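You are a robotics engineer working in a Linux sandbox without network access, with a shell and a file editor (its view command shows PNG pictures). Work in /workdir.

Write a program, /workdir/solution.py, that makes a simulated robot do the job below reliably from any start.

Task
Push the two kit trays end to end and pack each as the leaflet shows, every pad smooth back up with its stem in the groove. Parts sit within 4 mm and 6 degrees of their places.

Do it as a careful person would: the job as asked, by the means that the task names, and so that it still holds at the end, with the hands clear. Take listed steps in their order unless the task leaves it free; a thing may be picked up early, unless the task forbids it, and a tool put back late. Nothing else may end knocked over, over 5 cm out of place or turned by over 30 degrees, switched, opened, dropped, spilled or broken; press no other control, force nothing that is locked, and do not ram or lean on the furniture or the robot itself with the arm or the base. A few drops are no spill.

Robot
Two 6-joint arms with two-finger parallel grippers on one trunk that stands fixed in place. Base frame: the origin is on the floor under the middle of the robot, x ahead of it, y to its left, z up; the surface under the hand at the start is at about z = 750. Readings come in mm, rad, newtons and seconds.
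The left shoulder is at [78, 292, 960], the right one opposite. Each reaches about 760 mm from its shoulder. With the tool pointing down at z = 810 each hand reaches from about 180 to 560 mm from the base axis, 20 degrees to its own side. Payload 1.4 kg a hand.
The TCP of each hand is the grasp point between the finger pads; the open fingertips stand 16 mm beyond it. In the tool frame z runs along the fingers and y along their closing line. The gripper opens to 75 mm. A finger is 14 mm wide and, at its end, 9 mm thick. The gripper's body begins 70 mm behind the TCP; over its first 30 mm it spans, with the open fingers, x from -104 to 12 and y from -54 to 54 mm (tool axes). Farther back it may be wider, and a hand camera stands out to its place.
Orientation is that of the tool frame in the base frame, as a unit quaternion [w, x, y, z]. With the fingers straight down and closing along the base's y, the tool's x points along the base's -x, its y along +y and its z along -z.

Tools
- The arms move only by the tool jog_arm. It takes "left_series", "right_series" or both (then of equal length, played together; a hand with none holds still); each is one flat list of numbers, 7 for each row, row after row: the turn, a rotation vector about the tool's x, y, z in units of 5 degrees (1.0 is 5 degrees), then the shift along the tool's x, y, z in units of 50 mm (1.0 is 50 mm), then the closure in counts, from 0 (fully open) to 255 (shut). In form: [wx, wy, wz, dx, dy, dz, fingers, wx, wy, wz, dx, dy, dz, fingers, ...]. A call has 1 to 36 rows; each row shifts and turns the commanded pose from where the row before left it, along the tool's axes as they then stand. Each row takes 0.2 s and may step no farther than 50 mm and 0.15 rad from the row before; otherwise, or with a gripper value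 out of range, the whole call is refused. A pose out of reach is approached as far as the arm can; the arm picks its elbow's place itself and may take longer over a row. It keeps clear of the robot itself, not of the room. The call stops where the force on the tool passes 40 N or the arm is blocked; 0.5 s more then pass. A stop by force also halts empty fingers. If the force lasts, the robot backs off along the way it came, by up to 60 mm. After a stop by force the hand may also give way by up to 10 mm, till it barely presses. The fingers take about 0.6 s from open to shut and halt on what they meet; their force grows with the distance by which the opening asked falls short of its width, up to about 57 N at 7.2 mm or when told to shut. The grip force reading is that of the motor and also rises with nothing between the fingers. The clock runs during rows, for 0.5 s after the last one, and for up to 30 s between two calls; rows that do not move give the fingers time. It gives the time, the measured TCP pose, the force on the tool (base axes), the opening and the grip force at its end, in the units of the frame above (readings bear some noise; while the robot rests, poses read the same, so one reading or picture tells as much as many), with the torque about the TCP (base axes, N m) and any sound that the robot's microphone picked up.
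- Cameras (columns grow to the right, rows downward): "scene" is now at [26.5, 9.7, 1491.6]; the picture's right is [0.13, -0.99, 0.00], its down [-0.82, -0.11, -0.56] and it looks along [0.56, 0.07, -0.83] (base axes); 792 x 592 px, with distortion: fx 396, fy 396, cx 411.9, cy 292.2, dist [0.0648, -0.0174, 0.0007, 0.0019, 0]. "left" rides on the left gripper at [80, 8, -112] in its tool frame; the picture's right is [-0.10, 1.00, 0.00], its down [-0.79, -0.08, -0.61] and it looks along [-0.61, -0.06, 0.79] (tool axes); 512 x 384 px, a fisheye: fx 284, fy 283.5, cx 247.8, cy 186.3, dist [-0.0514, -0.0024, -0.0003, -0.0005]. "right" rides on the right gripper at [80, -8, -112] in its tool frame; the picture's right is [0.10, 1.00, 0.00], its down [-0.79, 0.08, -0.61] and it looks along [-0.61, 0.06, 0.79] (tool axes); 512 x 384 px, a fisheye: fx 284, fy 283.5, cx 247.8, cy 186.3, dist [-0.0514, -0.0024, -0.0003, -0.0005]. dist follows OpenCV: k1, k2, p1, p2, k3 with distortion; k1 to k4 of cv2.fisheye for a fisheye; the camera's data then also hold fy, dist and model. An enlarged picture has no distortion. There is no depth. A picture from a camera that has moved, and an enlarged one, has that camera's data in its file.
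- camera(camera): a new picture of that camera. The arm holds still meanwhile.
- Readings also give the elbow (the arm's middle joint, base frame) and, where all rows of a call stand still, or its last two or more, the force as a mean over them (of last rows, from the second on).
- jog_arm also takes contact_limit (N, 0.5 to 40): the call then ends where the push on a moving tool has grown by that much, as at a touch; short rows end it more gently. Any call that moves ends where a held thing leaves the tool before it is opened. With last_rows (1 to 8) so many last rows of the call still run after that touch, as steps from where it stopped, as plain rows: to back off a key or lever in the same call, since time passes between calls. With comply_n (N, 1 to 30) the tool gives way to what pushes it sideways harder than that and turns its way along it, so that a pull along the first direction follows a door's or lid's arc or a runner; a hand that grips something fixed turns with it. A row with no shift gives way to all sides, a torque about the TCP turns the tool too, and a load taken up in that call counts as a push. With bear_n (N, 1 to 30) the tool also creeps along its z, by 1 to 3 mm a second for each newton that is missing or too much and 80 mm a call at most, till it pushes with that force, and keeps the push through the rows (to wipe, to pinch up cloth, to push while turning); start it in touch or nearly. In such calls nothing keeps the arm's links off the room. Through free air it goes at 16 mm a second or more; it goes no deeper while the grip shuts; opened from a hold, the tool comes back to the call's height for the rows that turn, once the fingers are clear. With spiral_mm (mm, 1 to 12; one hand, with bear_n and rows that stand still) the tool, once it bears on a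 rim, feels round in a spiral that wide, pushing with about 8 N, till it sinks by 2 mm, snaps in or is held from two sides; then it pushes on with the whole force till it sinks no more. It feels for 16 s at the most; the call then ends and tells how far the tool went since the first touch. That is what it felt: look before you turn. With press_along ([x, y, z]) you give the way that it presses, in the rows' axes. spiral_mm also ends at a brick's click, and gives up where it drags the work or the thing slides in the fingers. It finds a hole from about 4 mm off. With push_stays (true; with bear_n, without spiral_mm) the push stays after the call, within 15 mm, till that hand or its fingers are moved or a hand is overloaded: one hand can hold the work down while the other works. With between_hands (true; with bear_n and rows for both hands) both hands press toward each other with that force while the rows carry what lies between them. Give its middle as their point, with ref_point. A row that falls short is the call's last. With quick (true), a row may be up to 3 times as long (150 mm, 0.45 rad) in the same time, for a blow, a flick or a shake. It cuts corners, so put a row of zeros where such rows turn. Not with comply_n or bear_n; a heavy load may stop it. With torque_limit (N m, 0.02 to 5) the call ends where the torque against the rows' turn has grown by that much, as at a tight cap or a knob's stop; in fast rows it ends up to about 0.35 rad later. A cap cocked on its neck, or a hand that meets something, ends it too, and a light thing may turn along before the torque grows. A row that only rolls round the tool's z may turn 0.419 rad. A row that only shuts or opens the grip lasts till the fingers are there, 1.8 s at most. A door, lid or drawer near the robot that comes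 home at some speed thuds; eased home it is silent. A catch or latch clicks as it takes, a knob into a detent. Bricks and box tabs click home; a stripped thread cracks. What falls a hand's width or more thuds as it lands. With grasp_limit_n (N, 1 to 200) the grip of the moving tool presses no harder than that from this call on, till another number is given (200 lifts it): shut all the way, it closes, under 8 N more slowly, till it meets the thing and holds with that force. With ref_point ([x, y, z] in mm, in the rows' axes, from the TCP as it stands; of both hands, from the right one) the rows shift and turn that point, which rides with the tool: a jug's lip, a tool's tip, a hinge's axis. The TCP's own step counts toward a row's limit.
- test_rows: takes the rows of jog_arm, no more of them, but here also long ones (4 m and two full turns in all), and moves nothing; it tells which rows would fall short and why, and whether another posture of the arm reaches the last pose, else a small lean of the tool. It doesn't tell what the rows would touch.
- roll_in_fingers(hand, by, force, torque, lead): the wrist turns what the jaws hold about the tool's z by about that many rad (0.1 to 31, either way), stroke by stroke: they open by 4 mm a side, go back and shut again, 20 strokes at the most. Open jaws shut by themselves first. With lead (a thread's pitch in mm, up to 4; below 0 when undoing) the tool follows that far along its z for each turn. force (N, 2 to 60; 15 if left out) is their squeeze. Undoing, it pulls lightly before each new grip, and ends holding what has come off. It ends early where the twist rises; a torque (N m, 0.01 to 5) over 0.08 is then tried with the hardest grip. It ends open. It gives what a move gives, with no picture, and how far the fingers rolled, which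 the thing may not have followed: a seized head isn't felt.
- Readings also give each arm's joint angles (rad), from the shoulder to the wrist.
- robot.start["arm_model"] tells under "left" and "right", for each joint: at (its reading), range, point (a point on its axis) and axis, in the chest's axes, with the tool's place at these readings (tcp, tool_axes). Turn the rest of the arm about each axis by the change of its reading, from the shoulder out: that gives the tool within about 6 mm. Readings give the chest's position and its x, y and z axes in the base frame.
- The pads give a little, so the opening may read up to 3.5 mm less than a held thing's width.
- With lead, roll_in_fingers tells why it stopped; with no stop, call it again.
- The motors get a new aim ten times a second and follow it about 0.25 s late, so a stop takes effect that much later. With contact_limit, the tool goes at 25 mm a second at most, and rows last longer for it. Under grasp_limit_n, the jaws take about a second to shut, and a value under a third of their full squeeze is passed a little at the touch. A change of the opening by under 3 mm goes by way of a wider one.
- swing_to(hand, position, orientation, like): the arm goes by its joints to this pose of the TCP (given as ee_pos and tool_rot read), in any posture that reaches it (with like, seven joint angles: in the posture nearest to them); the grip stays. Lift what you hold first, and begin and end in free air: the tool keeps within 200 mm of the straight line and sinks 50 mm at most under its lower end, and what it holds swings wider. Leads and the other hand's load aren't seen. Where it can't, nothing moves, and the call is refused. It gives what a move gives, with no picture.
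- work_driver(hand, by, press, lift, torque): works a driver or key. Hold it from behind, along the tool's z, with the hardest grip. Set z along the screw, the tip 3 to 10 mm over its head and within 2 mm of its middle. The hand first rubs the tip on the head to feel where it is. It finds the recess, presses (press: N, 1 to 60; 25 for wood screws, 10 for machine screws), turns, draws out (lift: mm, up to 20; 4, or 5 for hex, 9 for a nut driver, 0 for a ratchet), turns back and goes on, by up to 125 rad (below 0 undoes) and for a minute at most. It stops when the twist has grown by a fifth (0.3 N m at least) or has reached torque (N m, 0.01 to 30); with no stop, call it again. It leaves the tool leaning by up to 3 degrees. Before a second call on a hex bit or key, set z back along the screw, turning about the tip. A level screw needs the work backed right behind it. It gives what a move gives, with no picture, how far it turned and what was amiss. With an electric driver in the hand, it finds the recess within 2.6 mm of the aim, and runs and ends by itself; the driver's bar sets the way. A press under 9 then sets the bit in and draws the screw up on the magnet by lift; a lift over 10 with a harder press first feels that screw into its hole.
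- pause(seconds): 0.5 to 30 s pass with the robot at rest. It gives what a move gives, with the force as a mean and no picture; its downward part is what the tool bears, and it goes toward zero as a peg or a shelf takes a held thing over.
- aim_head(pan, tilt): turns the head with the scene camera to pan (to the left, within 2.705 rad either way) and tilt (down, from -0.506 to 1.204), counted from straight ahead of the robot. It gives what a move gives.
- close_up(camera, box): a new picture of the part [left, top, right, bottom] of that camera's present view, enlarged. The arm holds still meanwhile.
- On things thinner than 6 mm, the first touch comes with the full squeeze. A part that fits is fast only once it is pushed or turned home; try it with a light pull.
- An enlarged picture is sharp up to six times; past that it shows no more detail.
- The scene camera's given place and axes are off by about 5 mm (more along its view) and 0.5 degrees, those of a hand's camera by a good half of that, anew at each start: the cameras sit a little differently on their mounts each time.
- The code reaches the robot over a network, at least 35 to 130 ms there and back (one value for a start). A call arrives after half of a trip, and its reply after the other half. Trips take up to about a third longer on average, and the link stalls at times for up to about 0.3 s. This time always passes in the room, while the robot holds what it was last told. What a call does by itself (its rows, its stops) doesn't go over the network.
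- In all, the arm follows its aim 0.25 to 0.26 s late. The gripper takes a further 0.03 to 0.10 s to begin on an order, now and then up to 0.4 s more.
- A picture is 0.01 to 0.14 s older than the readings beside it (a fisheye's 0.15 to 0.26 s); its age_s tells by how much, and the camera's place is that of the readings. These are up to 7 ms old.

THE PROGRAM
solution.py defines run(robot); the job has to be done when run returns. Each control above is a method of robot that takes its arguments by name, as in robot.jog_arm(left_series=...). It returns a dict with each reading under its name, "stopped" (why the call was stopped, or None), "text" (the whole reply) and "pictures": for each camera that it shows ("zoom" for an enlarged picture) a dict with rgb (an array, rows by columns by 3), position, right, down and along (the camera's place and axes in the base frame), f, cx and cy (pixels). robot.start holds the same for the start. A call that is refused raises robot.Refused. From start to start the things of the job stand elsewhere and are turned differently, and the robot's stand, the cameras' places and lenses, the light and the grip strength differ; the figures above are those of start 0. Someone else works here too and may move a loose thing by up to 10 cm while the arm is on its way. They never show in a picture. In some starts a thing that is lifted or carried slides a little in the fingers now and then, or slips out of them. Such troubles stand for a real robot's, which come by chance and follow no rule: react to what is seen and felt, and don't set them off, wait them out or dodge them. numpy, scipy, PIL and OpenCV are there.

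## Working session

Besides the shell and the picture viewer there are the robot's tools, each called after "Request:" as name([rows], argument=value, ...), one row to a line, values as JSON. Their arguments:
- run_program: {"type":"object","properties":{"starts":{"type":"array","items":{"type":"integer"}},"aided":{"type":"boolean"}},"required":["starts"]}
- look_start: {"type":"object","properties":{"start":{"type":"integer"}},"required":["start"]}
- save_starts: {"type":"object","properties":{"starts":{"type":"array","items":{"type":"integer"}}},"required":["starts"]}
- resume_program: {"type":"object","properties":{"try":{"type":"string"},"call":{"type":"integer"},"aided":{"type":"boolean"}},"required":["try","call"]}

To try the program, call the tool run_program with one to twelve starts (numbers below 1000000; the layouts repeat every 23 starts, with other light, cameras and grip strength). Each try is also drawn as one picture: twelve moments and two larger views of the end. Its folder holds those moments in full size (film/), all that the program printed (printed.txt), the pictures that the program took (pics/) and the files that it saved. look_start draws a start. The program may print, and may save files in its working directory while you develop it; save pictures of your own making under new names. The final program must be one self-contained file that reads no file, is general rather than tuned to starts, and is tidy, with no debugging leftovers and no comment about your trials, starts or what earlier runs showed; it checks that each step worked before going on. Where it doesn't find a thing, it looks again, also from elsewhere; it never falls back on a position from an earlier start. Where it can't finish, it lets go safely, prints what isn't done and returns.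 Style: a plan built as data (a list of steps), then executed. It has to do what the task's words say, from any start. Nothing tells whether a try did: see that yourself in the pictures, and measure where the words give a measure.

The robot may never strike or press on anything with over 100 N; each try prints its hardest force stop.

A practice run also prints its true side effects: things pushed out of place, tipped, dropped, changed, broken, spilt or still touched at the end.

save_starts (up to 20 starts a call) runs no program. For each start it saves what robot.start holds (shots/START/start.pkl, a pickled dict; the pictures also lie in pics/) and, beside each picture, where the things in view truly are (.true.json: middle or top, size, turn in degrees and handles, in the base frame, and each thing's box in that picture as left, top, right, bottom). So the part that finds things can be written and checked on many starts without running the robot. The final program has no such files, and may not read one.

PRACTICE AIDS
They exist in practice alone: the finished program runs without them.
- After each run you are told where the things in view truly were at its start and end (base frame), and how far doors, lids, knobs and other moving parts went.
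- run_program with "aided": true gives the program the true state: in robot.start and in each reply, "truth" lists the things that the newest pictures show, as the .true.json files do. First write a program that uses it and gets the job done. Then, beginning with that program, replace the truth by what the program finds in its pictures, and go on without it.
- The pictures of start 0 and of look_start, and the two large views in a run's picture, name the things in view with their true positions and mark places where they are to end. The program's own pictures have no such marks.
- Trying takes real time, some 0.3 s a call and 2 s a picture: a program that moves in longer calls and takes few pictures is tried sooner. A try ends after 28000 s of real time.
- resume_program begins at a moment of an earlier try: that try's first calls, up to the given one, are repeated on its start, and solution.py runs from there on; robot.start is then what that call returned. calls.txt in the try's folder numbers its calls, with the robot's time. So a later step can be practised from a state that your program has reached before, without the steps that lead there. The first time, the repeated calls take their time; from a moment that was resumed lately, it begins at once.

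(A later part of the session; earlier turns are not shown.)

```bash
cd /workdir; cat src/40_arm.py src/50_sight.py src/55_bench.py
```

```text
# ---------------------------------------------------------------- moving

DOWN = about("y", 180)


class Trouble(Exception):
    """A step did not work."""


def between(start, end, share):
    step = difference(end, start) * share
    return moved(start, step[:3], step[3:])


def raised(frame, height):
    return moved(frame, (0, 0, height))


class Friction:
    """How far each joint's command has to lead it: a bias, and a band that turns with its way."""

    def __init__(self):
        self.mean = np.c_[np.zeros(6), np.array([3.7, 11, 7, 3, 7, 5.5]) * 1e-3]
        self.cov = np.tile(np.diag([5e-3, 1e-3]) ** 2, (6, 1, 1))

    def lead(self, way):
        return self.mean[:, 0] + way * self.mean[:, 1]

    def way(self, lead):
        return np.clip((lead - self.mean[:, 0]) / self.mean[:, 1], -1, 1)

    def doubt(self, angle):
        self.cov += np.diag([angle, angle / 8]) ** 2

    def learn(self, way, lead):
        rows = np.c_[np.ones(6), way] * (np.abs(way) == 1)[:, None]
        shared = np.einsum("nij,nj->ni", self.cov, rows)
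        gain = shared / ((rows * shared).sum(1) + 2e-3 ** 2)[:, None]
        self.mean += gain * np.clip(lead - self.lead(way), -0.015, 0.015)[:, None]
        self.mean = np.clip(self.mean, (-0.035, 0.001), (0.035, 0.02))
        self.cov -= gain[:, :, None] * shared[:, None]


class Arm:
    """One arm. Its goals are true poses; the world's error model turns them into commands."""

    SOFTNESS = 1 / np.array([80, 80, 80, 12, 10, 10])

    def __init__(self, robot, world, side):
        self.robot, self.world, self.side = robot, world, side
        self.chain, self.friction = Chain(robot.start, side), Friction()
        self.load, self.closure, self.parked = NO_LOAD, 0.0, False
        self.fingers = Thing(side + " hand", None)
        self.read(robot.start)
        self.command = self.reading
        self.mount = inverse(self.reading) @ View(robot.start["pictures"][side]).given
        world.add_arm(self)

    def read(self, reply):
        self.reading = quaternion_pose(reply[self.side + "_ee_pos"], reply[self.side + "_tool_rot"])
        self.angles = np.array(reply[self.side + "_joint angles"])[Chain.JOINTS]
        self.gap, self.force = reply[self.side + "_finger_gap"], np.array(reply[self.side + "_force"])
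        self.fingers.shape = hand_shape(round(self.gap))

    @property
    def hand(self):
        return self.world.hand(self)

    def limbs(self):
        """Shapes and poses of the upper arm, the forearm and the hand's camera."""
        _, points, axes = self.chain.links(self.angles)
        along = [(points[i + 1] - points[i]) / np.linalg.norm(points[i + 1] - points[i]) for i in (1, 2)]
        return [(LIMB, frame_of([np.cross(axes[1], z), axes[1], z], point))
                for z, point in zip(along, points[1:])] + [(CAMERA, self.hand)]

    def aim(self, goal):
        """The reading that the hand gives when it truly is at a pose."""
        reading = goal
        for _ in range(3):
            reading = inverse(self.world.warp(self, self.chain.posture(reading)[0])) @ goal
        return reading

    def spare(self, goal):
        return self.chain.posture(self.aim(goal))[1]

    def within_reach(self, goal):
        """A pose, drawn in towards the shoulder and turned off the joints' stops as far as is needed."""
        inward = (self.chain.points[0] - goal[:3, 3]) * (1, 1, 0)
        for _ in range(20):
            angles, spare = self.chain.posture(self.aim(goal))
            if spare > 5:
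                break
            allowed = np.clip(angles, *(self.chain.range + (0.04, -0.04)).T)
            if (allowed != angles).any():
                goal = moved(goal, turn=difference(self.chain.forward(allowed), self.chain.forward(angles))[3:])
            else:
                goal = moved(goal, 6 * inward / np.linalg.norm(inward))
        return goal

    def bear(self, load):
        """From now on the hand carries this load."""
        self.friction.doubt(0.01 * abs(load.mass - self.load.mass))
        self.load = load

    def droop(self, reading):
        """How far the load bends each joint."""
        return self.SOFTNESS * self.chain.weight(self.chain.posture(reading)[0], self.load, own=False)

    def lead(self):
        """How far each joint's command leads it, beyond what the load takes."""
        step = difference(self.command, self.reading)
        return np.linalg.solve(self.chain.jacobian(self.reading), step) + self.droop(self.reading)

    def send(self, commands, **options):
        """Play commanded poses, one a row."""
        rows = []
        for command in commands + commands[-1:]:
            step, self.command = to_six(inverse(self.command) @ command), command
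            rows.append([*step[3:] / (5 * DEG), *step[:3] / 50, self.closure])
        for first in range(0, len(rows), 36):
            series = [float(number) for row in rows[first:first + 36] for number in row]
            reply = self.robot.jog_arm(**{self.side + "_series": series}, **options)
            self.read(reply)
            if reply["stopped"]:
                self.command = self.reading
                raise Trouble(f"the {self.side} arm was stopped ({reply['stopped']})")

    def route(self, goals, pace):
        """Readings, a row apart, on straight lines through the goals; the wrist turns as its joints allow."""
        path = [self.reading]
        for end in map(self.aim, goals):
            start = path[-1]
            first, last = self.chain.posture(start)[0], self.chain.posture(end)[0]
            if np.abs(last - first).max() > 0.4:
                for share in np.arange(1, 8) / 8:
                    path.append(self.chain.forward(first + share * (last - first)))
                    path[-1][:3, 3] = between(start, end, share)[:3, 3]
            path.append(end)
        steps = [difference(end, start) for start, end in zip(path, path[1:])]
        marks = np.cumsum([0] + [max(np.linalg.norm(step[:3]), 400 * np.linalg.norm(step[3:]), 1e-6) for step in steps])
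        count = math.ceil(1.5 * marks[-1] / pace)
        shares = np.arange(1, count + 1) / count
        places = np.interp(marks[-1] * shares ** 2 * (3 - 2 * shares), marks, np.arange(len(path)))
        return [between(path[int(at)], path[int(at) + 1], at % 1) for at in places if at < len(steps)] + path[-1:]

    def move(self, *goals, pace=36.0, free=True):
        """Go through true poses, at most pace mm a row; free tells that the hand ends touching nothing."""
        if self.spare(goals[-1]) < 0:
            raise Trouble(f"the {self.side} arm can't reach there")
        start = before = self.reading
        way, commands = self.friction.way(self.lead()), []
        for reading in self.route(goals, pace):
            jacobian = self.chain.jacobian(reading)
            way = np.clip(way + np.linalg.solve(jacobian, difference(reading, before)) / 1.5e-3, -1, 1)
            lead, before = jacobian @ (self.friction.lead(way) - self.droop(reading)), reading
            commands += self.bridge(commands[-1] if commands else self.command, moved(reading, lead[:3], lead[3:]))
        self.parked = False
        self.send(commands)
        step = difference(self.reading, start)
        travel = np.linalg.norm(step[:3]) + 200 * np.linalg.norm(step[3:])
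        self.world.fade(self, travel)
        self.friction.doubt(math.sqrt(1 + travel / 15) * 1e-3)
        if free:
            self.friction.learn(way, self.lead())

    @staticmethod
    def bridge(start, end):
        """The rows that lead from one command to the next."""
        step = difference(end, start)
        count = int(max(np.linalg.norm(step[:3]) / 49, np.linalg.norm(step[3:]) / 0.145)) + 1
        return [between(start, end, share) for share in np.arange(1, count + 1) / count]

    def off(self, goal):
        """How far the hand is from a pose, in mm; height counts less, and a degree as 1.2 mm."""
        return np.linalg.norm(difference(goal, self.hand) / sigmas((1, 1, 1.5), 0.85))

    def settle(self, goal, within=1.3, tries=6):
        """Work the soft joints up to a pose in free air."""
        for _ in range(tries):
            if self.off(goal) < within:
                return
            self.move(goal, pace=15)
        if self.off(goal) > 3 * within:
            raise Trouble(f"the {self.side} hand did not get to its place")

    def open(self, gap, **options):
        """Set the fingers to a gap in mm; 0 shuts them."""
        self.closure = 255 * (1 - gap / 75)
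        self.send([self.command], **options)

    def park(self):
        if not self.parked:
            here, outward = self.hand, 1 if self.side == "left" else -1
            self.move(self.within_reach(raised(here, max(0, 960 - here[2, 3]))),
                      flat(200, 560 * outward, 1000, 50 * outward) @ about("y", -15) @ DOWN)
            self.parked = True

# ---------------------------------------------------------------- finding things

Kind = collections.namedtuple("Kind", "name shape height spread region headings")
ANY_WAY = np.arange(-90, 90, 5)
KINDS = {kind.name: kind for kind in (
    Kind("tray", TRAY, TABLE, sigmas((20, 20, 0.3), (0.1, 0.1, 4)), ((260, 560), (-400, 320)), ANY_WAY),
    Kind("post", POST, 800.5, sigmas((20, 20, 1), (0.5, 3, 3)), ((480, 660), (-320, 280)), np.arange(-9, 10, 3)),
    Kind("pad", PAD, 784, sigmas((20, 20, 0.5), (0.4, 0.4, 4)), ((280, 640), (180, 560)), np.arange(-45, 46, 5)),
    Kind("link", LINK, 756, sigmas((20, 20, 0.4), (0.5, 1, 4)), ((240, 660), (-620, -260)), ANY_WAY),
    Kind("cable", CABLE, 756, sigmas((20, 20, 0.5), (2, 1, 4)), ((240, 660), (-620, -260)), ANY_WAY + 90),
    Kind("pouch", POUCH, 756, sigmas((20, 20, 0.5), (3, 1, 4)), ((440, 680), (-620, -260)), np.arange(-108, -71, 3)))}


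class Sight:
    """Takes pictures and keeps the world's beliefs up to date."""

    def __init__(self, robot, world, arms):
        self.robot, self.world = robot, world
        self.lenses = {arm: View(robot.start["pictures"][arm.side], arm) for arm in arms}
        self.lenses[None] = View(robot.start["pictures"]["scene"])

    def turn_head(self, pan):
        self.robot.aim_head(pan=pan, tilt=1.0)
        self.lenses[None] = View(self.robot.camera(camera="scene")["pictures"]["scene"])

    def picture(self, arm, points):
        """A picture of these points from an arm's camera, or from the head's; None if they are out of view."""
        lens, camera = self.lenses[arm], arm.side if arm else "scene"
        seen = carry(inverse(self.world.eye(lens)), points)
        pixels = lens.pixels(seen[seen[:, 2] > 10])
        if not len(pixels):
            return None
        pad = max(12.0, (lens.size[0] / 6 - np.ptp(pixels, axis=0).max()) / 2)
        low, high = np.maximum(pixels.min(0) - pad, 0), np.minimum(pixels.max(0) + pad, lens.size - 1)
        if (high - low).min() < 20:
            return None
        if (high - low).max() > (0.4 if arm else 0.8) * lens.size[0]:
            view = View(self.robot.camera(camera=camera)["pictures"][camera], arm)
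        else:
            box = [int(edge) for edge in (*low, *high)]
            view = View(self.robot.close_up(camera=camera, box=box)["pictures"]["zoom"], arm)
        if arm:
            arm.reading = view.given @ inverse(arm.mount)
        return view

    def look(self, arm, *things):
        """Look at things; tells for each whether it is where it was believed to be, or None if hidden."""
        view = self.picture(arm, np.vstack([carry(self.world.place(thing), thing.shape.points) for thing in things]))
        return [view and self.world.observe(view, thing) for thing in things]

    def candidates(self, kind, arm, region, headings, count):
        """Poses, best first, at which something of a kind is seen."""
        world, reach = self.world, np.abs(kind.shape.points[:, :2]).max()
        view = self.picture(arm, block(*(np.add(span, (-reach, reach)) * 0.5 + np.array(span) * 0.5 for span in region),
                                       (TABLE, kind.height + kind.shape.points[:, 2].max())))
        if view is None:
            return []
        eye, found = world.eye(view), []
        others = world.around(view, None)
        for frame, score in search(view, eye, kind.shape, pose((0, 0, kind.height)), region, headings, 2 * count + 3):
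            fit = register(view, kind.shape, inverse(eye) @ frame, np.diag(sigmas(3, (1, 1, 3)) ** 2), others)
            if fit.share > kind.shape.share - 0.1 and fit.length > 2 * kind.shape.length - 30:
                found.append((score + fit.share, frame))
        return [frame for _, frame in sorted(found, key=lambda each: -each[0])]

    def admit(self, thing, frame, arm=None):
        """Check a candidate in a close picture, either way round, and take it on if it holds."""
        world, shape = self.world, thing.shape
        for other in world.things:
            if other.shape is shape and other is not thing and np.linalg.norm((world.place(other) - frame)[:3, 3]) < 20:
                return False
        view = self.picture(arm, carry(frame, shape.points * 1.15))
        if view is None:
            return False
        eye, others, fits = world.eye(view), world.around(view, thing), []
        for turn in (0, 180):
            start = inverse(eye) @ frame @ about("z", turn)
            fit = register(view, shape, start, np.diag(sigmas((4, 4, 2), (1, 1, 3)) ** 2), others)
            fits.append((fit.share + (facing(view, fit.pose) if shape is TRAY else 0), turn, fit))
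        _, turn, fit = max(fits, key=lambda each: each[0])
        if fit.share < shape.share or fit.length < shape.length:
            return False
        world.put(thing, frame @ about("z", turn), thing.kind.spread)
        world.learn(view, thing, fit)
        return True

    def find(self, things, arm=None, region=None, headings=None):
        """Search for things of one kind; returns those that were not found."""
        kind, missing = things[0].kind, list(things)
        for thing in things:
            self.world.drop(thing)
        headings = kind.headings if headings is None else headings
        for frame in self.candidates(kind, arm, region or kind.region, headings, len(things)):
            if missing and self.admit(missing[0], frame, arm):
                missing.pop(0)
        return missing


def facing(view, relative):
    """How much brighter a tray is on its ledges than where they would be were it turned round."""
    ledges = np.vstack([block(np.arange(-58, -38, 4), np.r_[-60:-38:4, -16:22:4], [100]),
                        block(np.arange(17, 32, 4), np.r_[-72:-48:4], [95])])
    here, opposite = (sample(view.tone("pulp"), view.pixels(carry(relative, ledges * (sign, sign, 1)))[None]).mean()
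                      for sign in (1, -1))
    return 3 * (here - opposite) / (here + opposite)

# ---------------------------------------------------------------- the bench

class Bench:
    """The robot and the things before it. Trays count from the right."""

    def __init__(self, robot):
        self.world = World()
        self.right, self.left = self.arms = [Arm(robot, self.world, side) for side in ("right", "left")]
        self.sight = Sight(robot, self.world, self.arms)
        self.things = {name: [Thing(f"{name} {number}", kind.shape, kind) for number in (1, 2)]
                       for name, kind in KINDS.items()}
        self.trays, self.packed, self.row = self.things["tray"], {}, None

    def place(self, thing):
        return self.world.place(thing)

    def use(self, arm):
        """Clear the way for one arm, or for the head's view alone."""
        for other in self.arms:
            if other is not arm:
                other.park()
        return arm

    def nearer_arm(self, point):
        return self.left if point[1] > 0 else self.right

    def expect(self, arm, thing):
        """A thing has to be where it is believed to be, as the head or this hand sees it."""
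        seen, = self.sight.look(arm, thing)
        if not seen:
            raise Trouble(f"{thing.name} is not where it was")

    def track(self, arm, thing):
        """Follow a thing that the hand is moving, with whichever camera sees it."""
        if not self.sight.look(None, thing)[0]:
            self.expect(arm, thing)

    def locate(self, *things):
        """Make sure where things of one kind are: look where they were, else search."""
        for attempt in range(2):
            known = [thing for thing in things if thing.frame is not None]
            seen = dict(zip(known, self.sight.look(None, *known))) if known else {}
            lost = [thing for thing in things if not seen.get(thing)]
            if not lost:
                return
            if all(arm.parked for arm in self.arms):
                break
            self.use(None)
        lost = self.sight.find(lost)
        if lost:
            raise Trouble(f"{lost[0].name} was not found")


def survey(bench):
    """Find everything, then learn how each arm truly stands from its own camera."""
    bench.use(None)
    bench.sight.turn_head(0.0)
    for things in bench.things.values():
        bench.locate(*things)
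    bench.trays.sort(key=lambda tray: bench.place(tray)[1, 3])
    for arm, tray, outward in zip(bench.arms, bench.trays, (-1, 1)):
        bench.use(arm)
        x, y = bench.place(tray)[:2, 3]
        for roll, tilt in ((0, 10), (50, 10), (0, 40)):
            arm.move(flat(x, y, TABLE + 103, roll * outward) @ about("y", -tilt) @ DOWN @ pose((0, 0, -150)))
            bench.sight.look(arm, arm.fingers, *sorted(bench.trays, key=lambda other: other is not tray))
```

```bash
cd /workdir; cat src/60_trays.py src/70_parts.py src/90_plan.py
```

```text
# ---------------------------------------------------------------- pushing the trays

PITCH = 236.2
GYRATION = 90.0
SLACK = 20.0
Spot = collections.namedtuple("Spot", "point way")
SIDES = [Spot(np.array([-73.5 * sign, y, 106]), np.array([sign, 0, 0])) for sign in (1, -1) for y in (-85, 0, 85)]
ENDS = [Spot(np.array([0, -117.5 * sign, 106]), np.array([0, sign, 0])) for sign in (1, -1)]
INNER_ENDS = [Spot(np.array([0, 105 * sign, 106]), np.array([0, sign, 0])) for sign in (1, -1)]
WEDGE = pose((-3.2, 0, 0)) @ about("y", -25) @ DOWN
WEDGE_HALF = 9.0


def shortfall(spot, now, goal):
    """How far a spot of a tray still has to go along its way."""
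    return (carry(goal, spot.point) - carry(now, spot.point)) @ now[:3, :3] @ spot.way


def leverage(spot):
    return np.cross(spot.point, spot.way)[2] / GYRATION


def push(bench, tray, goal, spot):
    """Push one spot of a tray with the shut fingers, until it has come far enough."""
    def behind(distance):
        now = bench.place(tray)
        point = carry(now, spot.point - spot.way * (WEDGE_HALF + distance))
        return flat(*point, wrapped(4 * heading(now)) / 4) @ WEDGE

    arm = bench.use(bench.nearer_arm(bench.place(tray)[:3, 3]))
    arm.closure = 255
    arm.move(raised(behind(9), 55))
    bench.expect(arm, tray)
    start, way = behind(9), bench.place(tray)[:3, :3] @ spot.way
    arm.settle(raised(start, 28), 2)
    arm.settle(start, 2)
    for stroke in range(8):
        now = bench.place(tray)
        needed = min(shortfall(spot, now, goal), 70)
        if needed < 0.6:
            break
        free = difference(behind(0), arm.hand)[:3] @ way
        gone = difference(arm.hand, start)[:3] @ way
        arm.move(moved(start, way * (gone + needed + max(free - 2, 0))), pace=15)
        slid = max(difference(arm.hand, start)[:3] @ way - gone - free, 0) / (1 + leverage(spot) ** 2)
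        bench.world.shift(tray, moved(now, way * slid, (0, 0, slid * leverage(spot) / GYRATION)),
                          sigmas((2 + slid / 10, 2 + slid / 10, 0), (0, 0, 1 + slid / 15)))
        bench.track(arm, tray)
    back = moved(arm.hand, -5 * way)
    arm.move(back, raised(back, 55), pace=20)


def slide(bench, tray, goal, within):
    """Push a tray to a pose, each time at the spot that helps most; goal gives that pose."""
    for _ in range(14):
        bench.locate(*bench.trays)
        now, aim = bench.place(tray), goal()
        spots = SIDES + (ENDS if tray in bench.packed.values() else INNER_ENDS)
        spot = max(spots, key=lambda each: shortfall(each, now, aim) / math.hypot(1, leverage(each)))
        if max(shortfall(each, now, aim) for each in spots) < within:
            return
        push(bench, tray, aim, spot)
    raise Trouble(f"{tray.name} does not come to its place")


def spin(bench, tray):
    """Turn a tray on the spot as far as the wrist goes, with the open fingers loose in its trough."""
    def in_trough(turn, flip):
        return start @ about("z", turn) @ flat(-10, -21.7, 100, flip) @ WEDGE

    def within_reach(flip):
        turns = np.linspace(0, -heading(start) - math.copysign(SLACK, heading(start)), 20)
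        return list(itertools.takewhile(lambda turn: arm.spare(in_trough(turn, flip)) > 20, turns))

    start = bench.place(tray)
    arm = bench.use(bench.nearer_arm(start[:3, 3]))
    flip = max((0, 180), key=lambda each: len(within_reach(each)))
    whole = within_reach(flip)[-1]
    arm.closure = 255 * (1 - 62 / 75)
    arm.move(raised(in_trough(0, flip), 65))
    bench.expect(arm, tray)
    start = bench.place(tray)
    arm.settle(raised(in_trough(0, flip), 32), 2)
    arm.move(in_trough(0, flip), pace=15, free=False)
    turns = np.linspace(0, whole, math.ceil(abs(whole) / 35) + 1)
    for last, turn in zip(turns, turns[1:]):
        arm.move(in_trough((last + turn) / 2, flip), in_trough(turn, flip), pace=30)
        bench.world.shift(tray, start @ about("z", turn - math.copysign(SLACK, whole)), sigmas((6, 6, 0), (0, 0, 4)))
        bench.track(arm, tray)
    loose = in_trough(wrapped(heading(bench.place(tray)) - heading(start)), flip)
    arm.move(loose, raised(loose, 65), pace=20)


def lay_out_row(bench):
    """Where the trays are to meet: in reach of both arms, and clear of the parts."""
    def span(*kinds):
        return np.concatenate([carry(bench.place(thing), thing.shape.points)[:, 1]
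                               for kind in kinds for thing in bench.things[kind]])

    posts = max(bench.place(post)[0, 3] for post in bench.things["post"])
    x, y = bench.place(bench.trays[1])[:2, 3]
    middle = np.clip(np.clip(y - PITCH / 2, -10, 30), span("link", "cable").max() + PITCH + 20,
                     span("pad").min() - PITCH - 20)
    return np.clip(x, posts - 190, posts - 174), middle, posts - 190


def turn_trays(bench):
    """Bring the grooves of both trays to the robot's side."""
    bench.locate(*bench.trays)
    bench.row = bench.row or lay_out_row(bench)
    for tray, other, outward in zip(bench.trays, bench.trays[::-1], (-1, 1)):
        for _ in range(4):
            now = bench.place(tray)
            if abs(heading(now)) < 25:
                break
            y = outward * max(outward * now[1, 3], outward * bench.place(other)[1, 3] + 268)
            slide(bench, tray, lambda: flat(bench.row[2], y, TABLE, heading(now)), 5)
            spin(bench, tray)
        else:
            raise Trouble(f"{tray.name} does not turn round")


def beside(bench, tray, gap=0.0):
    """Where a tray belongs, end to end with the other one."""
    index = bench.trays.index(tray)
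    other = bench.place(bench.trays[1 - index])
    return flat(*other[:3, 3], heading(other)) @ pose((0, (PITCH + gap) * (2 * index - 1), 0))


def join_trays(bench):
    """Push one tray to its place in the row, then the other up to it."""
    bench.locate(*bench.trays)
    x, middle, _ = bench.row
    goals = [flat(x, middle + side * PITCH / 2, TABLE, 0) for side in (-1, 1)]
    first = 0 if bench.place(bench.trays[0])[1, 3] > goals[0][1, 3] else 1
    second = bench.trays[1 - first]
    slide(bench, bench.trays[first], lambda: goals[first], 6)
    if np.abs(difference(beside(bench, second), bench.place(second))[:2]).max() > 15:
        slide(bench, second, lambda: beside(bench, second, 10), 5)
    slide(bench, second, lambda: beside(bench, second), 1.4)

# ---------------------------------------------------------------- packing the parts
# seat: a part's place in its tray; stops: the (x, z) offsets from there through which it is brought,
# the last being as near as the fingers get; rest: where on a tray it can lie for a new grip.
# corner: where the fingertips' lowest edge goes, in the part's frame; rolls, tilts and leans: the
# hand's attitudes to choose from; width: of what is gripped; force: the squeeze; mass: in kg.

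Packing = collections.namedtuple("Packing", "seat stops rest corner rolls tilts leans width force mass")
PACKING = {
    "post": Packing(pose((-10.6, 1.5, 53.3)) @ about("y", -3), ((0, 100), (0, 68), (0, 34), (0, 7), (0, -2)), None,
                    (0.5, 44.9, 22), (0,), (38, 40, 42, 35, 30), (0,), 24, 200, 0.37),
    "link": Packing(pose((44.7, -41, 74)), ((0, 34), (0, 20), (0, 11)), pose((-48, -20, 100)),
                    (0, 0, 9.2), (90, -90), (15, 20, 25, 10, 30, 5, 35, 40, 45), (0,), 17, 40, 0.05),
    "pad": Packing(pose((14, -27.8, 95)), ((0, 17), (0, 7), (0, 3)), None,
                   (-62.5, 0, 2.5), (0,), (30, 35, 40, 45, 50), (0,), 8.4, 200, 0.08),
    "pouch": Packing(pose((-27.3, -77, 84.5)) @ about("y", -11) @ pose((0, 0, -15)),
                     ((-1, 45), (-1, 30), (-1, 13), (-2, 7)), None,
                     (22, 0, 23), (0,), (20, 25, 15), (0, 3, 6, 9, 12, 15, 18), 6, 15, 0.01),
    "cable": Packing(pose((13, 87, 73)) @ about("y", 10.5), ((0, 40), (0, 20), (0, 8), (0, 3)), pose((14, -27.8, 103)),
                     (-3, 1.7, 3), (0,), (20, 25, 15, 30, 10, 35, 5), (0, 4, 8), 10, 25, 0.02)}
Grip = collections.namedtuple("Grip", "room arm pick hold")
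CARRYING = TABLE + 128


def opening(packing):
    return packing.width + 20


def clearance(world, points, ignored):
    """The least distance from points to the things that lie about."""
    least = 50.0
    for thing in world.things:
        if thing is not ignored and not thing.holder:
            local = carry(inverse(world.place(thing)), points)
            local = local[np.linalg.norm(local - thing.shape.middle, axis=1) < 180]
            for planes in thing.shape.blockers if len(local) else ():
                least = min(least, (local @ planes[:, :3].T + planes[:, 3]).max(1).min())
    return least


def choose_grip(bench, part, source, goal):
    """The grip that leaves most room at both ends of a part's way; room below 0 means there is none."""
    packing, grips = PACKING[part.kind.name], []
    points = hand_points(opening(packing))
    for arm, roll, (rank, tilt) in itertools.product(bench.arms, packing.rolls, enumerate(packing.tilts)):
        hold = about("z", roll) @ about("y", -tilt) @ DOWN @ pose((-7, 0, -16))
        corner = pose(packing.corner)
        there = min(arm.spare(raised(goal @ corner @ hold, height)) for _, height in packing.stops)
        outward = np.sign((source[:3, 3] - arm.chain.points[0]) @ source[:3, 1])
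        for lean in packing.leans if there > 0 else ():
            pick = corner @ about("x", outward * lean) @ hold
            here = min(arm.spare(raised(source @ pick, height)) for height in (0, 20))
            if here > 0:
                room = min(there, here, 2 * clearance(bench.world, carry(source @ pick, points), part))
                grips.append((min(room, 16) - 0.3 * rank - 0.9 * lean, Grip(room - 3, arm, pick, corner @ hold)))
    return max(grips, key=lambda each: each[0])[1] if grips else Grip(-1000, None, None, None)


def cross_over(bench, arm, goal, part=None):
    """Bring a hand to a pose by way of a height that clears the trays."""
    def aloft(frame):
        points = carry(inverse(arm.hand) @ bench.place(part), part.shape.bulk) if part else [(0, 0, 20)]
        return arm.within_reach(raised(frame, max(0, CARRYING - carry(frame, points)[:, 2].min())))

    arm.move(aloft(arm.hand), aloft(goal), goal)


def pick_up(bench, part, grip):
    packing, arm, world = PACKING[part.kind.name], bench.use(grip.arm), bench.world

    def over(distance):
        frame = bench.place(part) @ grip.pick @ pose((0, 0, -distance))
        return arm.within_reach(frame) if distance else frame

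    arm.closure = 255 * (1 - opening(packing) / 75)
    cross_over(bench, arm, over(95))
    bench.expect(arm, part)
    arm.move(over(32))
    bench.expect(arm, part)
    arm.settle(over(14), 2)
    arm.settle(over(0))
    arm.open(0, grasp_limit_n=packing.force)
    if abs(arm.gap - packing.width + 1) > 4:
        raise Trouble(f"{part.name} is not properly between the fingers ({arm.gap:.0f} mm)")
    slip = inverse(arm.hand) @ over(0)
    held = arm.hand @ pose((slip[0, 3], 0, slip[2, 3]), (0, to_six(slip)[4], 0)) @ inverse(grip.hold)
    world.put(part, held, sigmas((1.2, 1, 1.2), (1.5, 2.5, 1.5)), arm)
    arm.bear(Load(packing.mass, carry(part.frame, part.shape.middle)))
    arm.move(arm.within_reach(raised(arm.hand, 25)), pace=15)


def line_up(bench, part, tray):
    """See how a part sits in the fingers, and where it is over its tray."""
    arm = part.holder
    if arm.gap < PACKING[part.kind.name].width - 5:
        raise Trouble(f"{part.name} slipped out of the fingers")
    bench.world.loosen(part, sigmas((1, 0.2, 1), (0.3, 2, 0.3)), inverse(part.frame))
    held, there = map(any, zip(bench.sight.look(arm, part, tray), bench.sight.look(None, part, tray)))
    if not held and part.shape is not POUCH:
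        raise Trouble(f"{part.name} is not seen in the fingers")
    if not there:
        raise Trouble(f"{tray.name} is not where it was")


def put_down(bench, part, tray, seat, stops):
    packing, arm, world = PACKING[part.kind.name], part.holder, bench.world

    def over(x, z):
        return bench.place(tray) @ pose((x, 0, z)) @ seat @ inverse(bench.place(part)) @ arm.hand

    cross_over(bench, arm, arm.within_reach(raised(over(*stops[0]), 25)), part)
    line_up(bench, part, tray)
    arm.settle(over(*stops[0]), 2)
    line_up(bench, part, tray)
    for stop in stops[:-1]:
        arm.settle(over(*stop))
    arm.move(over(*stops[-1]), pace=6, free=False)
    if (arm.hand - over(*stops[-1]))[2, 3] > 5:
        raise Trouble(f"{part.name} does not go down into its place")
    arm.bear(NO_LOAD)
    if packing.mass > 0.05:
        arm.move(over(*stops[-1]), pace=6, free=False)
    arm.open(packing.width + 4)
    world.put(part, bench.place(tray) @ seat, sigmas(2.5, 4))
    arm.move(arm.within_reach(raised(arm.hand, 22)), pace=10)
    arm.closure = 0
    arm.move(arm.within_reach(raised(arm.hand, 60)))


def pack(bench, kind, index):
    """Put one part of a kind into a tray."""
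    packing, tray = PACKING[kind], bench.trays[index]
    loose = [part for part in bench.things[kind] if part not in bench.packed]
    goal = bench.place(tray) @ packing.seat
    grips = {part: choose_grip(bench, part, bench.place(part), goal) for part in loose}
    part = max(loose, key=lambda each: min(grips[each].room, 10) - 0.01 * np.linalg.norm((bench.place(each) - goal)[:3, 3]))
    grip = grips[part]
    if grip.room < 0 and packing.rest is not None:
        routes = [(choose_grip(bench, part, bench.place(part), bench.place(stand) @ packing.rest),
                   choose_grip(bench, part, bench.place(stand) @ packing.rest, goal), stand) for stand in bench.trays]
        first, grip, stand = max(routes, key=lambda route: min(route[0].room, route[1].room))
        if min(first.room, grip.room) >= 0:
            pick_up(bench, part, first)
            put_down(bench, part, stand, packing.rest, ((0, 16), (0, 4), (0, 0)))
    if grip.room < 0:
        raise Trouble(f"there is no grip that takes {part.name} to {tray.name}")
    pick_up(bench, part, grip)
    put_down(bench, part, tray, packing.seat, packing.stops)
    bench.packed[part] = tray
    bench.sight.look(grip.arm, tray, part)

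# ---------------------------------------------------------------- the plan

Step = collections.namedtuple("Step", "what action arguments")
PLAN = [Step("find everything", survey, ()),
        Step("turn the trays the same way round", turn_trays, ()),
        Step("push the trays end to end", join_trays, ())]
PLAN += [Step(f"pack a {kind} into the {side} tray", pack, (kind, index))
         for kind in ("post", "link", "pad", "pouch", "cable") for index, side in ((1, "left"), (0, "right"))]


def recover(bench):
    for arm in bench.arms:
        arm.park()


def perform(bench, step):
    """Try a step a few times; True if it worked."""
    for _ in range(4):
        try:
            step.action(bench, *step.arguments)
            return True
        except Trouble as trouble:
            print(f"{step.what}: {trouble}")
            recover(bench)
    return False


def run(robot):
    bench = Bench(robot)
    for step in PLAN:
        if not perform(bench, step):
            print("not done:", step.what)
            break
    bench.use(None)
```

```bash
cd /workdir; cat dev/debug.py dev/go.sh dev/build.py dev/lg.sh dev/ed.py dev/tv.py; cat dev/x_cfg.py; cat dev/S.py
```

```text
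# ---- development only
import pickle, time
np.set_printoptions(precision=1, suppress=True, linewidth=200)
_count=[0]; _shown=[]; _T0=time.time()
def six(f): return np.round(to_six(f)/sigmas(1,1),1).tolist()
def _draw(view,items,fits):
    im=np.ascontiguousarray((255*(view.rgb/255.)**.6).astype('u1'))
    for shape,rel,others,color in fits:
        for p in edges(view,shape,rel,others)[1]: cv2.circle(im,tuple((p*16).astype(int)),12,color,-1,cv2.LINE_AA,4)
    return im
_obs=World.observe; _match=World.match; _learn=World.learn; _pic=Sight.picture
_last={}
def _picture(self,arm,points):
    v=_pic(self,arm,points)
    if v is not None: _count[0]+=1; v.n=_count[0]; v.fits=[]
    return v
def _m(self,view,thing,slack=0.0):
    f=_match(self,view,thing,slack); _last.setdefault('fits',[]).append(f); return f
def _save(view): cv2.imwrite(f'v{view.n:03d}.jpg',_draw(view,None,view.fits)[:,:,::-1],[cv2.IMWRITE_JPEG_QUALITY,88])
def _o(self,view,thing):
    _last['fits']=[]; before=self.relative(view,thing); others=self.around(view,thing)
    r=_obs(self,view,thing); f=max(_last['fits'],key=lambda f:f.share)
    print(f"  v{view.n} {view.arm.side[0] if view.arm else 's'} {thing.name}: {r} {'/'.join(f'{g.share:.2f}' for g in _last['fits'])} L{f.length:.0f} d={six(inverse(before)@(self.relative(view,thing) if r else f.pose))}")
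    view.fits.append((thing.shape,self.relative(view,thing) if r else f.pose,others,(0,255,0) if r else (255,0,0))); _save(view)
    return r
World.observe=_o; World.match=_m; Sight.picture=_picture
_admit=Sight.admit
def _a(self,thing,frame,arm=None):
    r=_admit(self,thing,frame,arm); print(f'  v{_count[0]} admit {thing.name} {r}',six(self.world.place(thing) if r else frame)); return r
Sight.admit=_a
def calib(world):
    for k in world.blocks:
        if isinstance(k,tuple) and k[1] in('joints','mount','stand'): print('   ',k[0].side,k[1],world.value(k)/(DEG if k[1] in('joints','sag') else sigmas(1,1)))
    print('    scene',world.value('scene')/sigmas(1,1))
# ---- harness: call count, truth, saved states
class _Robot:
    def __init__(s,r): s.r=r; s.n=0; s.start=r.start; s.Refused=r.Refused; s.truth=[]; s.t=0
    def __getattr__(s,k):
        f=getattr(s.r,k)
        def g(**kw):
            o=f(**kw); s.n+=1; s.t=o.get('time_s',s.t)
            if o.get('truth'): s.truth=o['truth']
            if o.get('stopped'): print('  STOPPED',o['stopped'])
            for l in o.get('text','').splitlines():
                if any(w in l.lower() for w in('sound','heard','thud','click')): print('  SOUND',l[:200])
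            s.last=o; return o
        return g
_G=globals(); _rb=[None]
def _names(): return {id(v):k for k,v in _G.items() if isinstance(v,(type,Shape))}
def _dump(bench,name):
    names=_names()
    class P(pickle.Pickler):
        def persistent_id(s,o):
            if o is _rb[0]: return '@robot'
            return names.get(id(o)) if isinstance(o,(type,Shape)) and getattr(o,'__module__','')==Shape.__module__ else None
    for v in bench.sight.lenses.values(): v.rgb=v.rgb[:2,:2]; v.tones={}; v.slopes={}
    P(open(name,'wb')).dump(bench)
def _load(path):
    class U(pickle.Unpickler):
        def persistent_load(s,k): return _rb[0] if k=='@robot' else _G[k]
    b=U(open(path,'rb')).load()
    for a in b.arms:
        if not isinstance(a.load,tuple): a.load=NO_LOAD
        a.fingers.shape=hand_shape(round(a.gap))
    return b
_perform=perform; _run=run; RESUME=None; STOP=99; RETRY=False; VERB=False; ZOOM=True
def perform(bench,step):
    i=PLAN.index(step) if step in PLAN else -1; r=_rb[0]
    _B[0]=bench
    if i==STOP: _dump(bench,f'state_{i}_{r.n}.pkl')
    if i>=STOP: return True
    _dump(bench,f'state_{i}_{r.n}.pkl'); print(f'== {i} {step.what} call {r.n} t {r.t:.0f} real {time.time()-_T0:.0f}')
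    return _perform(bench,step) if RETRY else _once(bench,step)
def run(robot):
    global Bench
    r=_rb[0]=_Robot(robot)
    if RESUME:
        _,i,n=RESUME.split('/')[-1][:-4].split('_'); r.n=int(n); b=_B[0]=_load('/workdir/runs/'+RESUME)
        for s in PLAN[int(i):]:
            if not perform(b,s): print('not done',s.what); break
        b.use(None)
    else: _run(r)
    _report(r)
    print(f'== end call {r.n} t {r.t:.0f} real {time.time()-_T0:.0f}')
_B=[None]
_MID={'post':(7.5,0,1),'link':(0,0,8),'pad':(-11,0,4),'pouch':(0,0,15),'cable':(3.5,1.7,8.5)}
def _tframe(k): return flat(*k['centre'][:2],750,k['yaw']+90)
def _cmp(bench,part,tray):
    T=_rb[0].truth; c=carry(bench.place(part),_MID[part.kind.name]); tp=bench.place(tray)
    near=lambda name,p:min([t for t in T if name in t['name']],key=lambda t:np.linalg.norm(np.subtract(t['centre'],p)),default=None)
    t,k=near(part.kind.name+(' ' if part.kind.name in('link','cable') else ''),c),near('kit tray',tp[:3,3]+(0,0,50))
    if t and k: print('    belief',carry(inverse(tp),c),'minus truth',carry(inverse(tp),c)-carry(inverse(_tframe(k)),t['centre']),'yaw',t['yaw']-k['yaw']-90,'tilt',t['tilt'],'z',np.subtract(t['foot_top_z'],750))
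def _report(r):
    if r.start.get('truth') is None and not r.truth: return
    r.camera(camera='scene'); T=r.truth; trays=[t for t in T if t['name']=='kit tray']; b=_B[0]
    for t in T:
        if t['name'].startswith('kit') and t not in trays and trays:
            k=min(trays,key=lambda k:np.hypot(*np.subtract(k['centre'],t['centre'])[:2])); p=carry(inverse(_tframe(k)),t['centre'])
            if abs(p[0])<75 and abs(p[1])<120: print(' TRUE',t['name'][4:],'tray',k['centre'][1],p,'yaw',wrapped(t['yaw']-k['yaw']-90),'tilt',t['tilt'],'z',np.subtract(t['foot_top_z'],750))
    if ZOOM and b:
        for n,t in zip('RL',b.trays):
            if t.frame is not None: cv2.imwrite(f'end_{n}.jpg',_pic(b.sight,None,carry(b.place(t),TRAY.points)).rgb[:,:,::-1])
_lu=line_up
def line_up(bench,part,tray):
    try: _lu(bench,part,tray)
    finally: _cmp(bench,part,tray)
_push=push
def push(bench,tray,goal,spot):
    print(f' push {tray.name} at {spot.point[:2]} way {spot.way[:2]} need {shortfall(spot,bench.place(tray),goal):.1f} from {six(bench.place(tray))}')
    _push(bench,tray,goal,spot); print(f'  -> left {shortfall(spot,bench.place(tray),goal):.1f} at {six(bench.place(tray))}')
_settle=Arm.settle
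def _s(self,goal,*a,**k):
    n=_rb[0].n
    try: _settle(self,goal,*a,**k)
    finally: print(f'  settle {self.side[0]} x{_rb[0].n-n} {np.round(difference(self.hand,goal)/sigmas(1,1),1).tolist()}'+(f' bias {self.friction.mean[:,0]*1e3} F {self.force}' if VERB else ''))
Arm.settle=_s
_track=Bench.track
def _t(self,arm,thing):
    _track(self,arm,thing); print('    hand in thing',six(inverse(self.place(thing))@arm.hand@inverse(WEDGE)),'F',arm.force)
Bench.track=_t
def _once(bench,step):
    try: step.action(bench,*step.arguments); return True
    except Trouble as e:
        print('TROUBLE',e); recover(bench); return False
_pick=pick_up; _put=put_down; _open=Arm.open; _pack=pack
def pick_up(bench,part,grip):
    print(f' pick {part.name} {grip.arm.side} room {grip.room:.0f} at {six(bench.place(part))} grip {six(grip.pick@inverse(DOWN))}')
    _pick(bench,part,grip); a=grip.arm; print('  lifted gap',a.gap,'F',a.force,'lead',a.lead()*1e3,'bias',a.friction.mean[:,0]*1e3,'band',a.friction.mean[:,1]*1e3)
def put_down(bench,part,tray,seat,stops):
    _cur[:]=bench,part,tray,seat
    try: _put(bench,part,tray,seat,stops)
    finally: _cur[:]=[]
_cur=[]
def _op(self,gap,**k):
    if _cur: b,p,t,s=_cur; print('  release at',six(inverse(b.place(t)@s)@b.place(p)),'F',self.force,'lead',self.lead()*1e3,'bias',self.friction.mean[:,0]*1e3)
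    h=self.hand; _open(self,gap,**k); print(f'  open {gap:.0f}: gap {self.gap} force {_rb[0].last[self.side+"_grasp_force"]} hand moved',np.round(difference(self.hand,h)/sigmas(1,1),1).tolist())
Arm.open=_op
def pack(bench,kind,index):
    _pack(bench,kind,index)
    for p,t in bench.packed.items():
        if p.kind.name==kind and t is bench.trays[index]: print(' PACKED',p.name,'off',six(inverse(bench.place(t)@PACKING[kind].seat)@bench.place(p)),'tray',six(bench.place(t))); _cmp(bench,p,t)
PLAN[:]=[s._replace(action=pack) if s.action is _pack else s for s in PLAN]
#!/bin/bash
# usage: go.sh STOP [RUN/state_file] [extra python]
cd /workdir; { echo "STOP=$1"; [ -n "$2" ] && echo "RESUME='$2'"; echo "$3"; } > dev/x_cfg.py; python dev/build.py dev/debug.py dev/x_cfg.py
import glob,sys
def text(upto=None):
    return "\n".join(open(f).read().rstrip("\n")+"\n" for f in sorted(glob.glob('/workdir/src/*.py')) if upto is None or f.split('/')[-1][:2]<=upto)
if __name__=='__main__':
    t=text()
    for extra in sys.argv[1:]: t+="\n\n"+open(extra).read()
    compile(t,'solution.py','exec'); open('/workdir/solution.py','w').write(t); print(len(t.splitlines()),'lines')
#!/bin/bash
grep -vE "admit| True [01]\.[7-9]| True 1.00|settle . x[01] |hand in thing" /workdir/runs/$1/printed.txt | cut -c1-${2:-190}; ls /workdir/runs/$1 | grep pkl | tr '\n' ' '
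def sub(f,a,b):
    f='/workdir/'+f; t=open(f).read(); assert t.count(a)==1,(f,a,t.count(a)); open(f,'w').write(t.replace(a,b))
import sys,cv2,numpy as np
from cam import tile
run=sys.argv[1]; cols=int(sys.argv[2]); w=int(sys.argv[3]); ims=[]
for n in sys.argv[4:]:
    im=cv2.imread(f'/workdir/runs/{run}/v{int(n):03d}.jpg') if n.isdigit() else cv2.imread(f'/workdir/runs/{run}/{n}')
    if im is None: continue
    s=min(w/im.shape[1],w*.8/im.shape[0]); im=cv2.resize(im,None,fx=s,fy=s,interpolation=cv2.INTER_AREA if s<1 else cv2.INTER_CUBIC); cv2.putText(im,n[-16:],(5,18),0,.6,(0,255,255),2); ims.append(im)
cv2.imwrite('/workdir/v/a.png',tile(ims,cols))
STOP=11
RESUME='026_start14/state_9_332.pkl'
VERB=False
import sys,glob,pickle,json,time,os
sys.path.insert(0,'/workdir/dev')
for _f in sorted(glob.glob('/workdir/src/*.py')): exec(compile(open(_f).read(),_f,'exec'))
from cam import load,tile,save
np.set_printoptions(precision=2,suppress=True,linewidth=170)
class Stub:
    def __init__(s,start,side,pic):
        s.side=side; s.chain=Chain(start,side); s.read(start); s.load=0
        s.mount=inverse(s.chain.forward(s.angles))@View(pic).given
    def read(s,r): s.angles=np.array(r[s.side+'_joint angles'])[Chain.JOINTS]
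    def weight(s,a): return s.chain.weight(a,0)
def draw(view,items,gam=.6,scale=1,color=(255,0,0)):
    im=(255*(view.rgb/255.)**gam).astype('u1')
    if scale!=1: im=cv2.resize(im,None,fx=scale,fy=scale,interpolation=cv2.INTER_CUBIC)
    im=np.ascontiguousarray(im)
    for k,(shape,rel) in enumerate(items):
        if carry(rel,shape.middle)[2]<20: continue
        px=edges(view,shape,rel,[o for j,o in enumerate(items) if j!=k])[1]
        for p in px: cv2.circle(im,tuple((((p+.5)*scale-.5)*16).astype(int)),14,color,-1,cv2.LINE_AA,4)
    return im
def drawworld(w,view,**k): return draw(view,[(t.shape,w.relative(view,t)) for t in w.things],**k)
def ortho(v,rel,o,ex,ey,ur,vr,S=6,gam=.6,grid=5):
    U,V=np.meshgrid(np.arange(ur[0],ur[1],1/S),np.arange(vr[1],vr[0],-1/S)); P=np.array(o)+U[...,None]*np.array(ex)+V[...,None]*np.array(ey)
    uv=v.pixels(carry(rel,P)).astype('f4'); im=(255*(cv2.remap(v.rgb,uv[...,0],uv[...,1],cv2.INTER_CUBIC)/255.)**gam).astype('u1')
    if grid:
      for u in range(int(ur[0]//grid*grid),int(ur[1]),grid):
        for w in range(int(vr[0]//grid*grid),int(vr[1]),grid): cv2.circle(im,(int((u-ur[0])*S),int((vr[1]-w)*S)),1,(255,0,0) if u==0 or w==0 else (255,255,0) if u%25==0 or w%25==0 else (0,255,255),-1)
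    return im
def ld(path):
    G=globals()
    class U(pickle.Unpickler):
        def persistent_load(s,k): return None if k=='@robot' else G[k]
        def find_class(s,m,n): return G[n] if n in G and not m.startswith('numpy') else super().find_class(m,n)
    b=U(open('/workdir/runs/'+path,'rb')).load()
    for a in b.arms:
        if not isinstance(a.load,tuple): a.load=NO_LOAD
    return b
def six(f): return np.round(to_six(f)/sigmas(1,1),1).tolist()
def resid(v,shape,rel,others=()):
    pts,px,n,j=edges(v,shape,rel,list(others)); scale=v.focal[0]/np.linalg.norm(carry(rel,pts),axis=1)
    gap,c=nearest_edge(v.tone(shape.tone),px,n,max(3,round(1.2*scale.mean()))); return pts,gap/scale,c
def pic(run,name,arm=None):
    v=View(load(f'/workdir/runs/{run}/pics/{name}'),arm)
    if arm: arm.reading=v.given@inverse(arm.mount); arm.angles=arm.chain.posture(arm.reading)[0]
    return v
```

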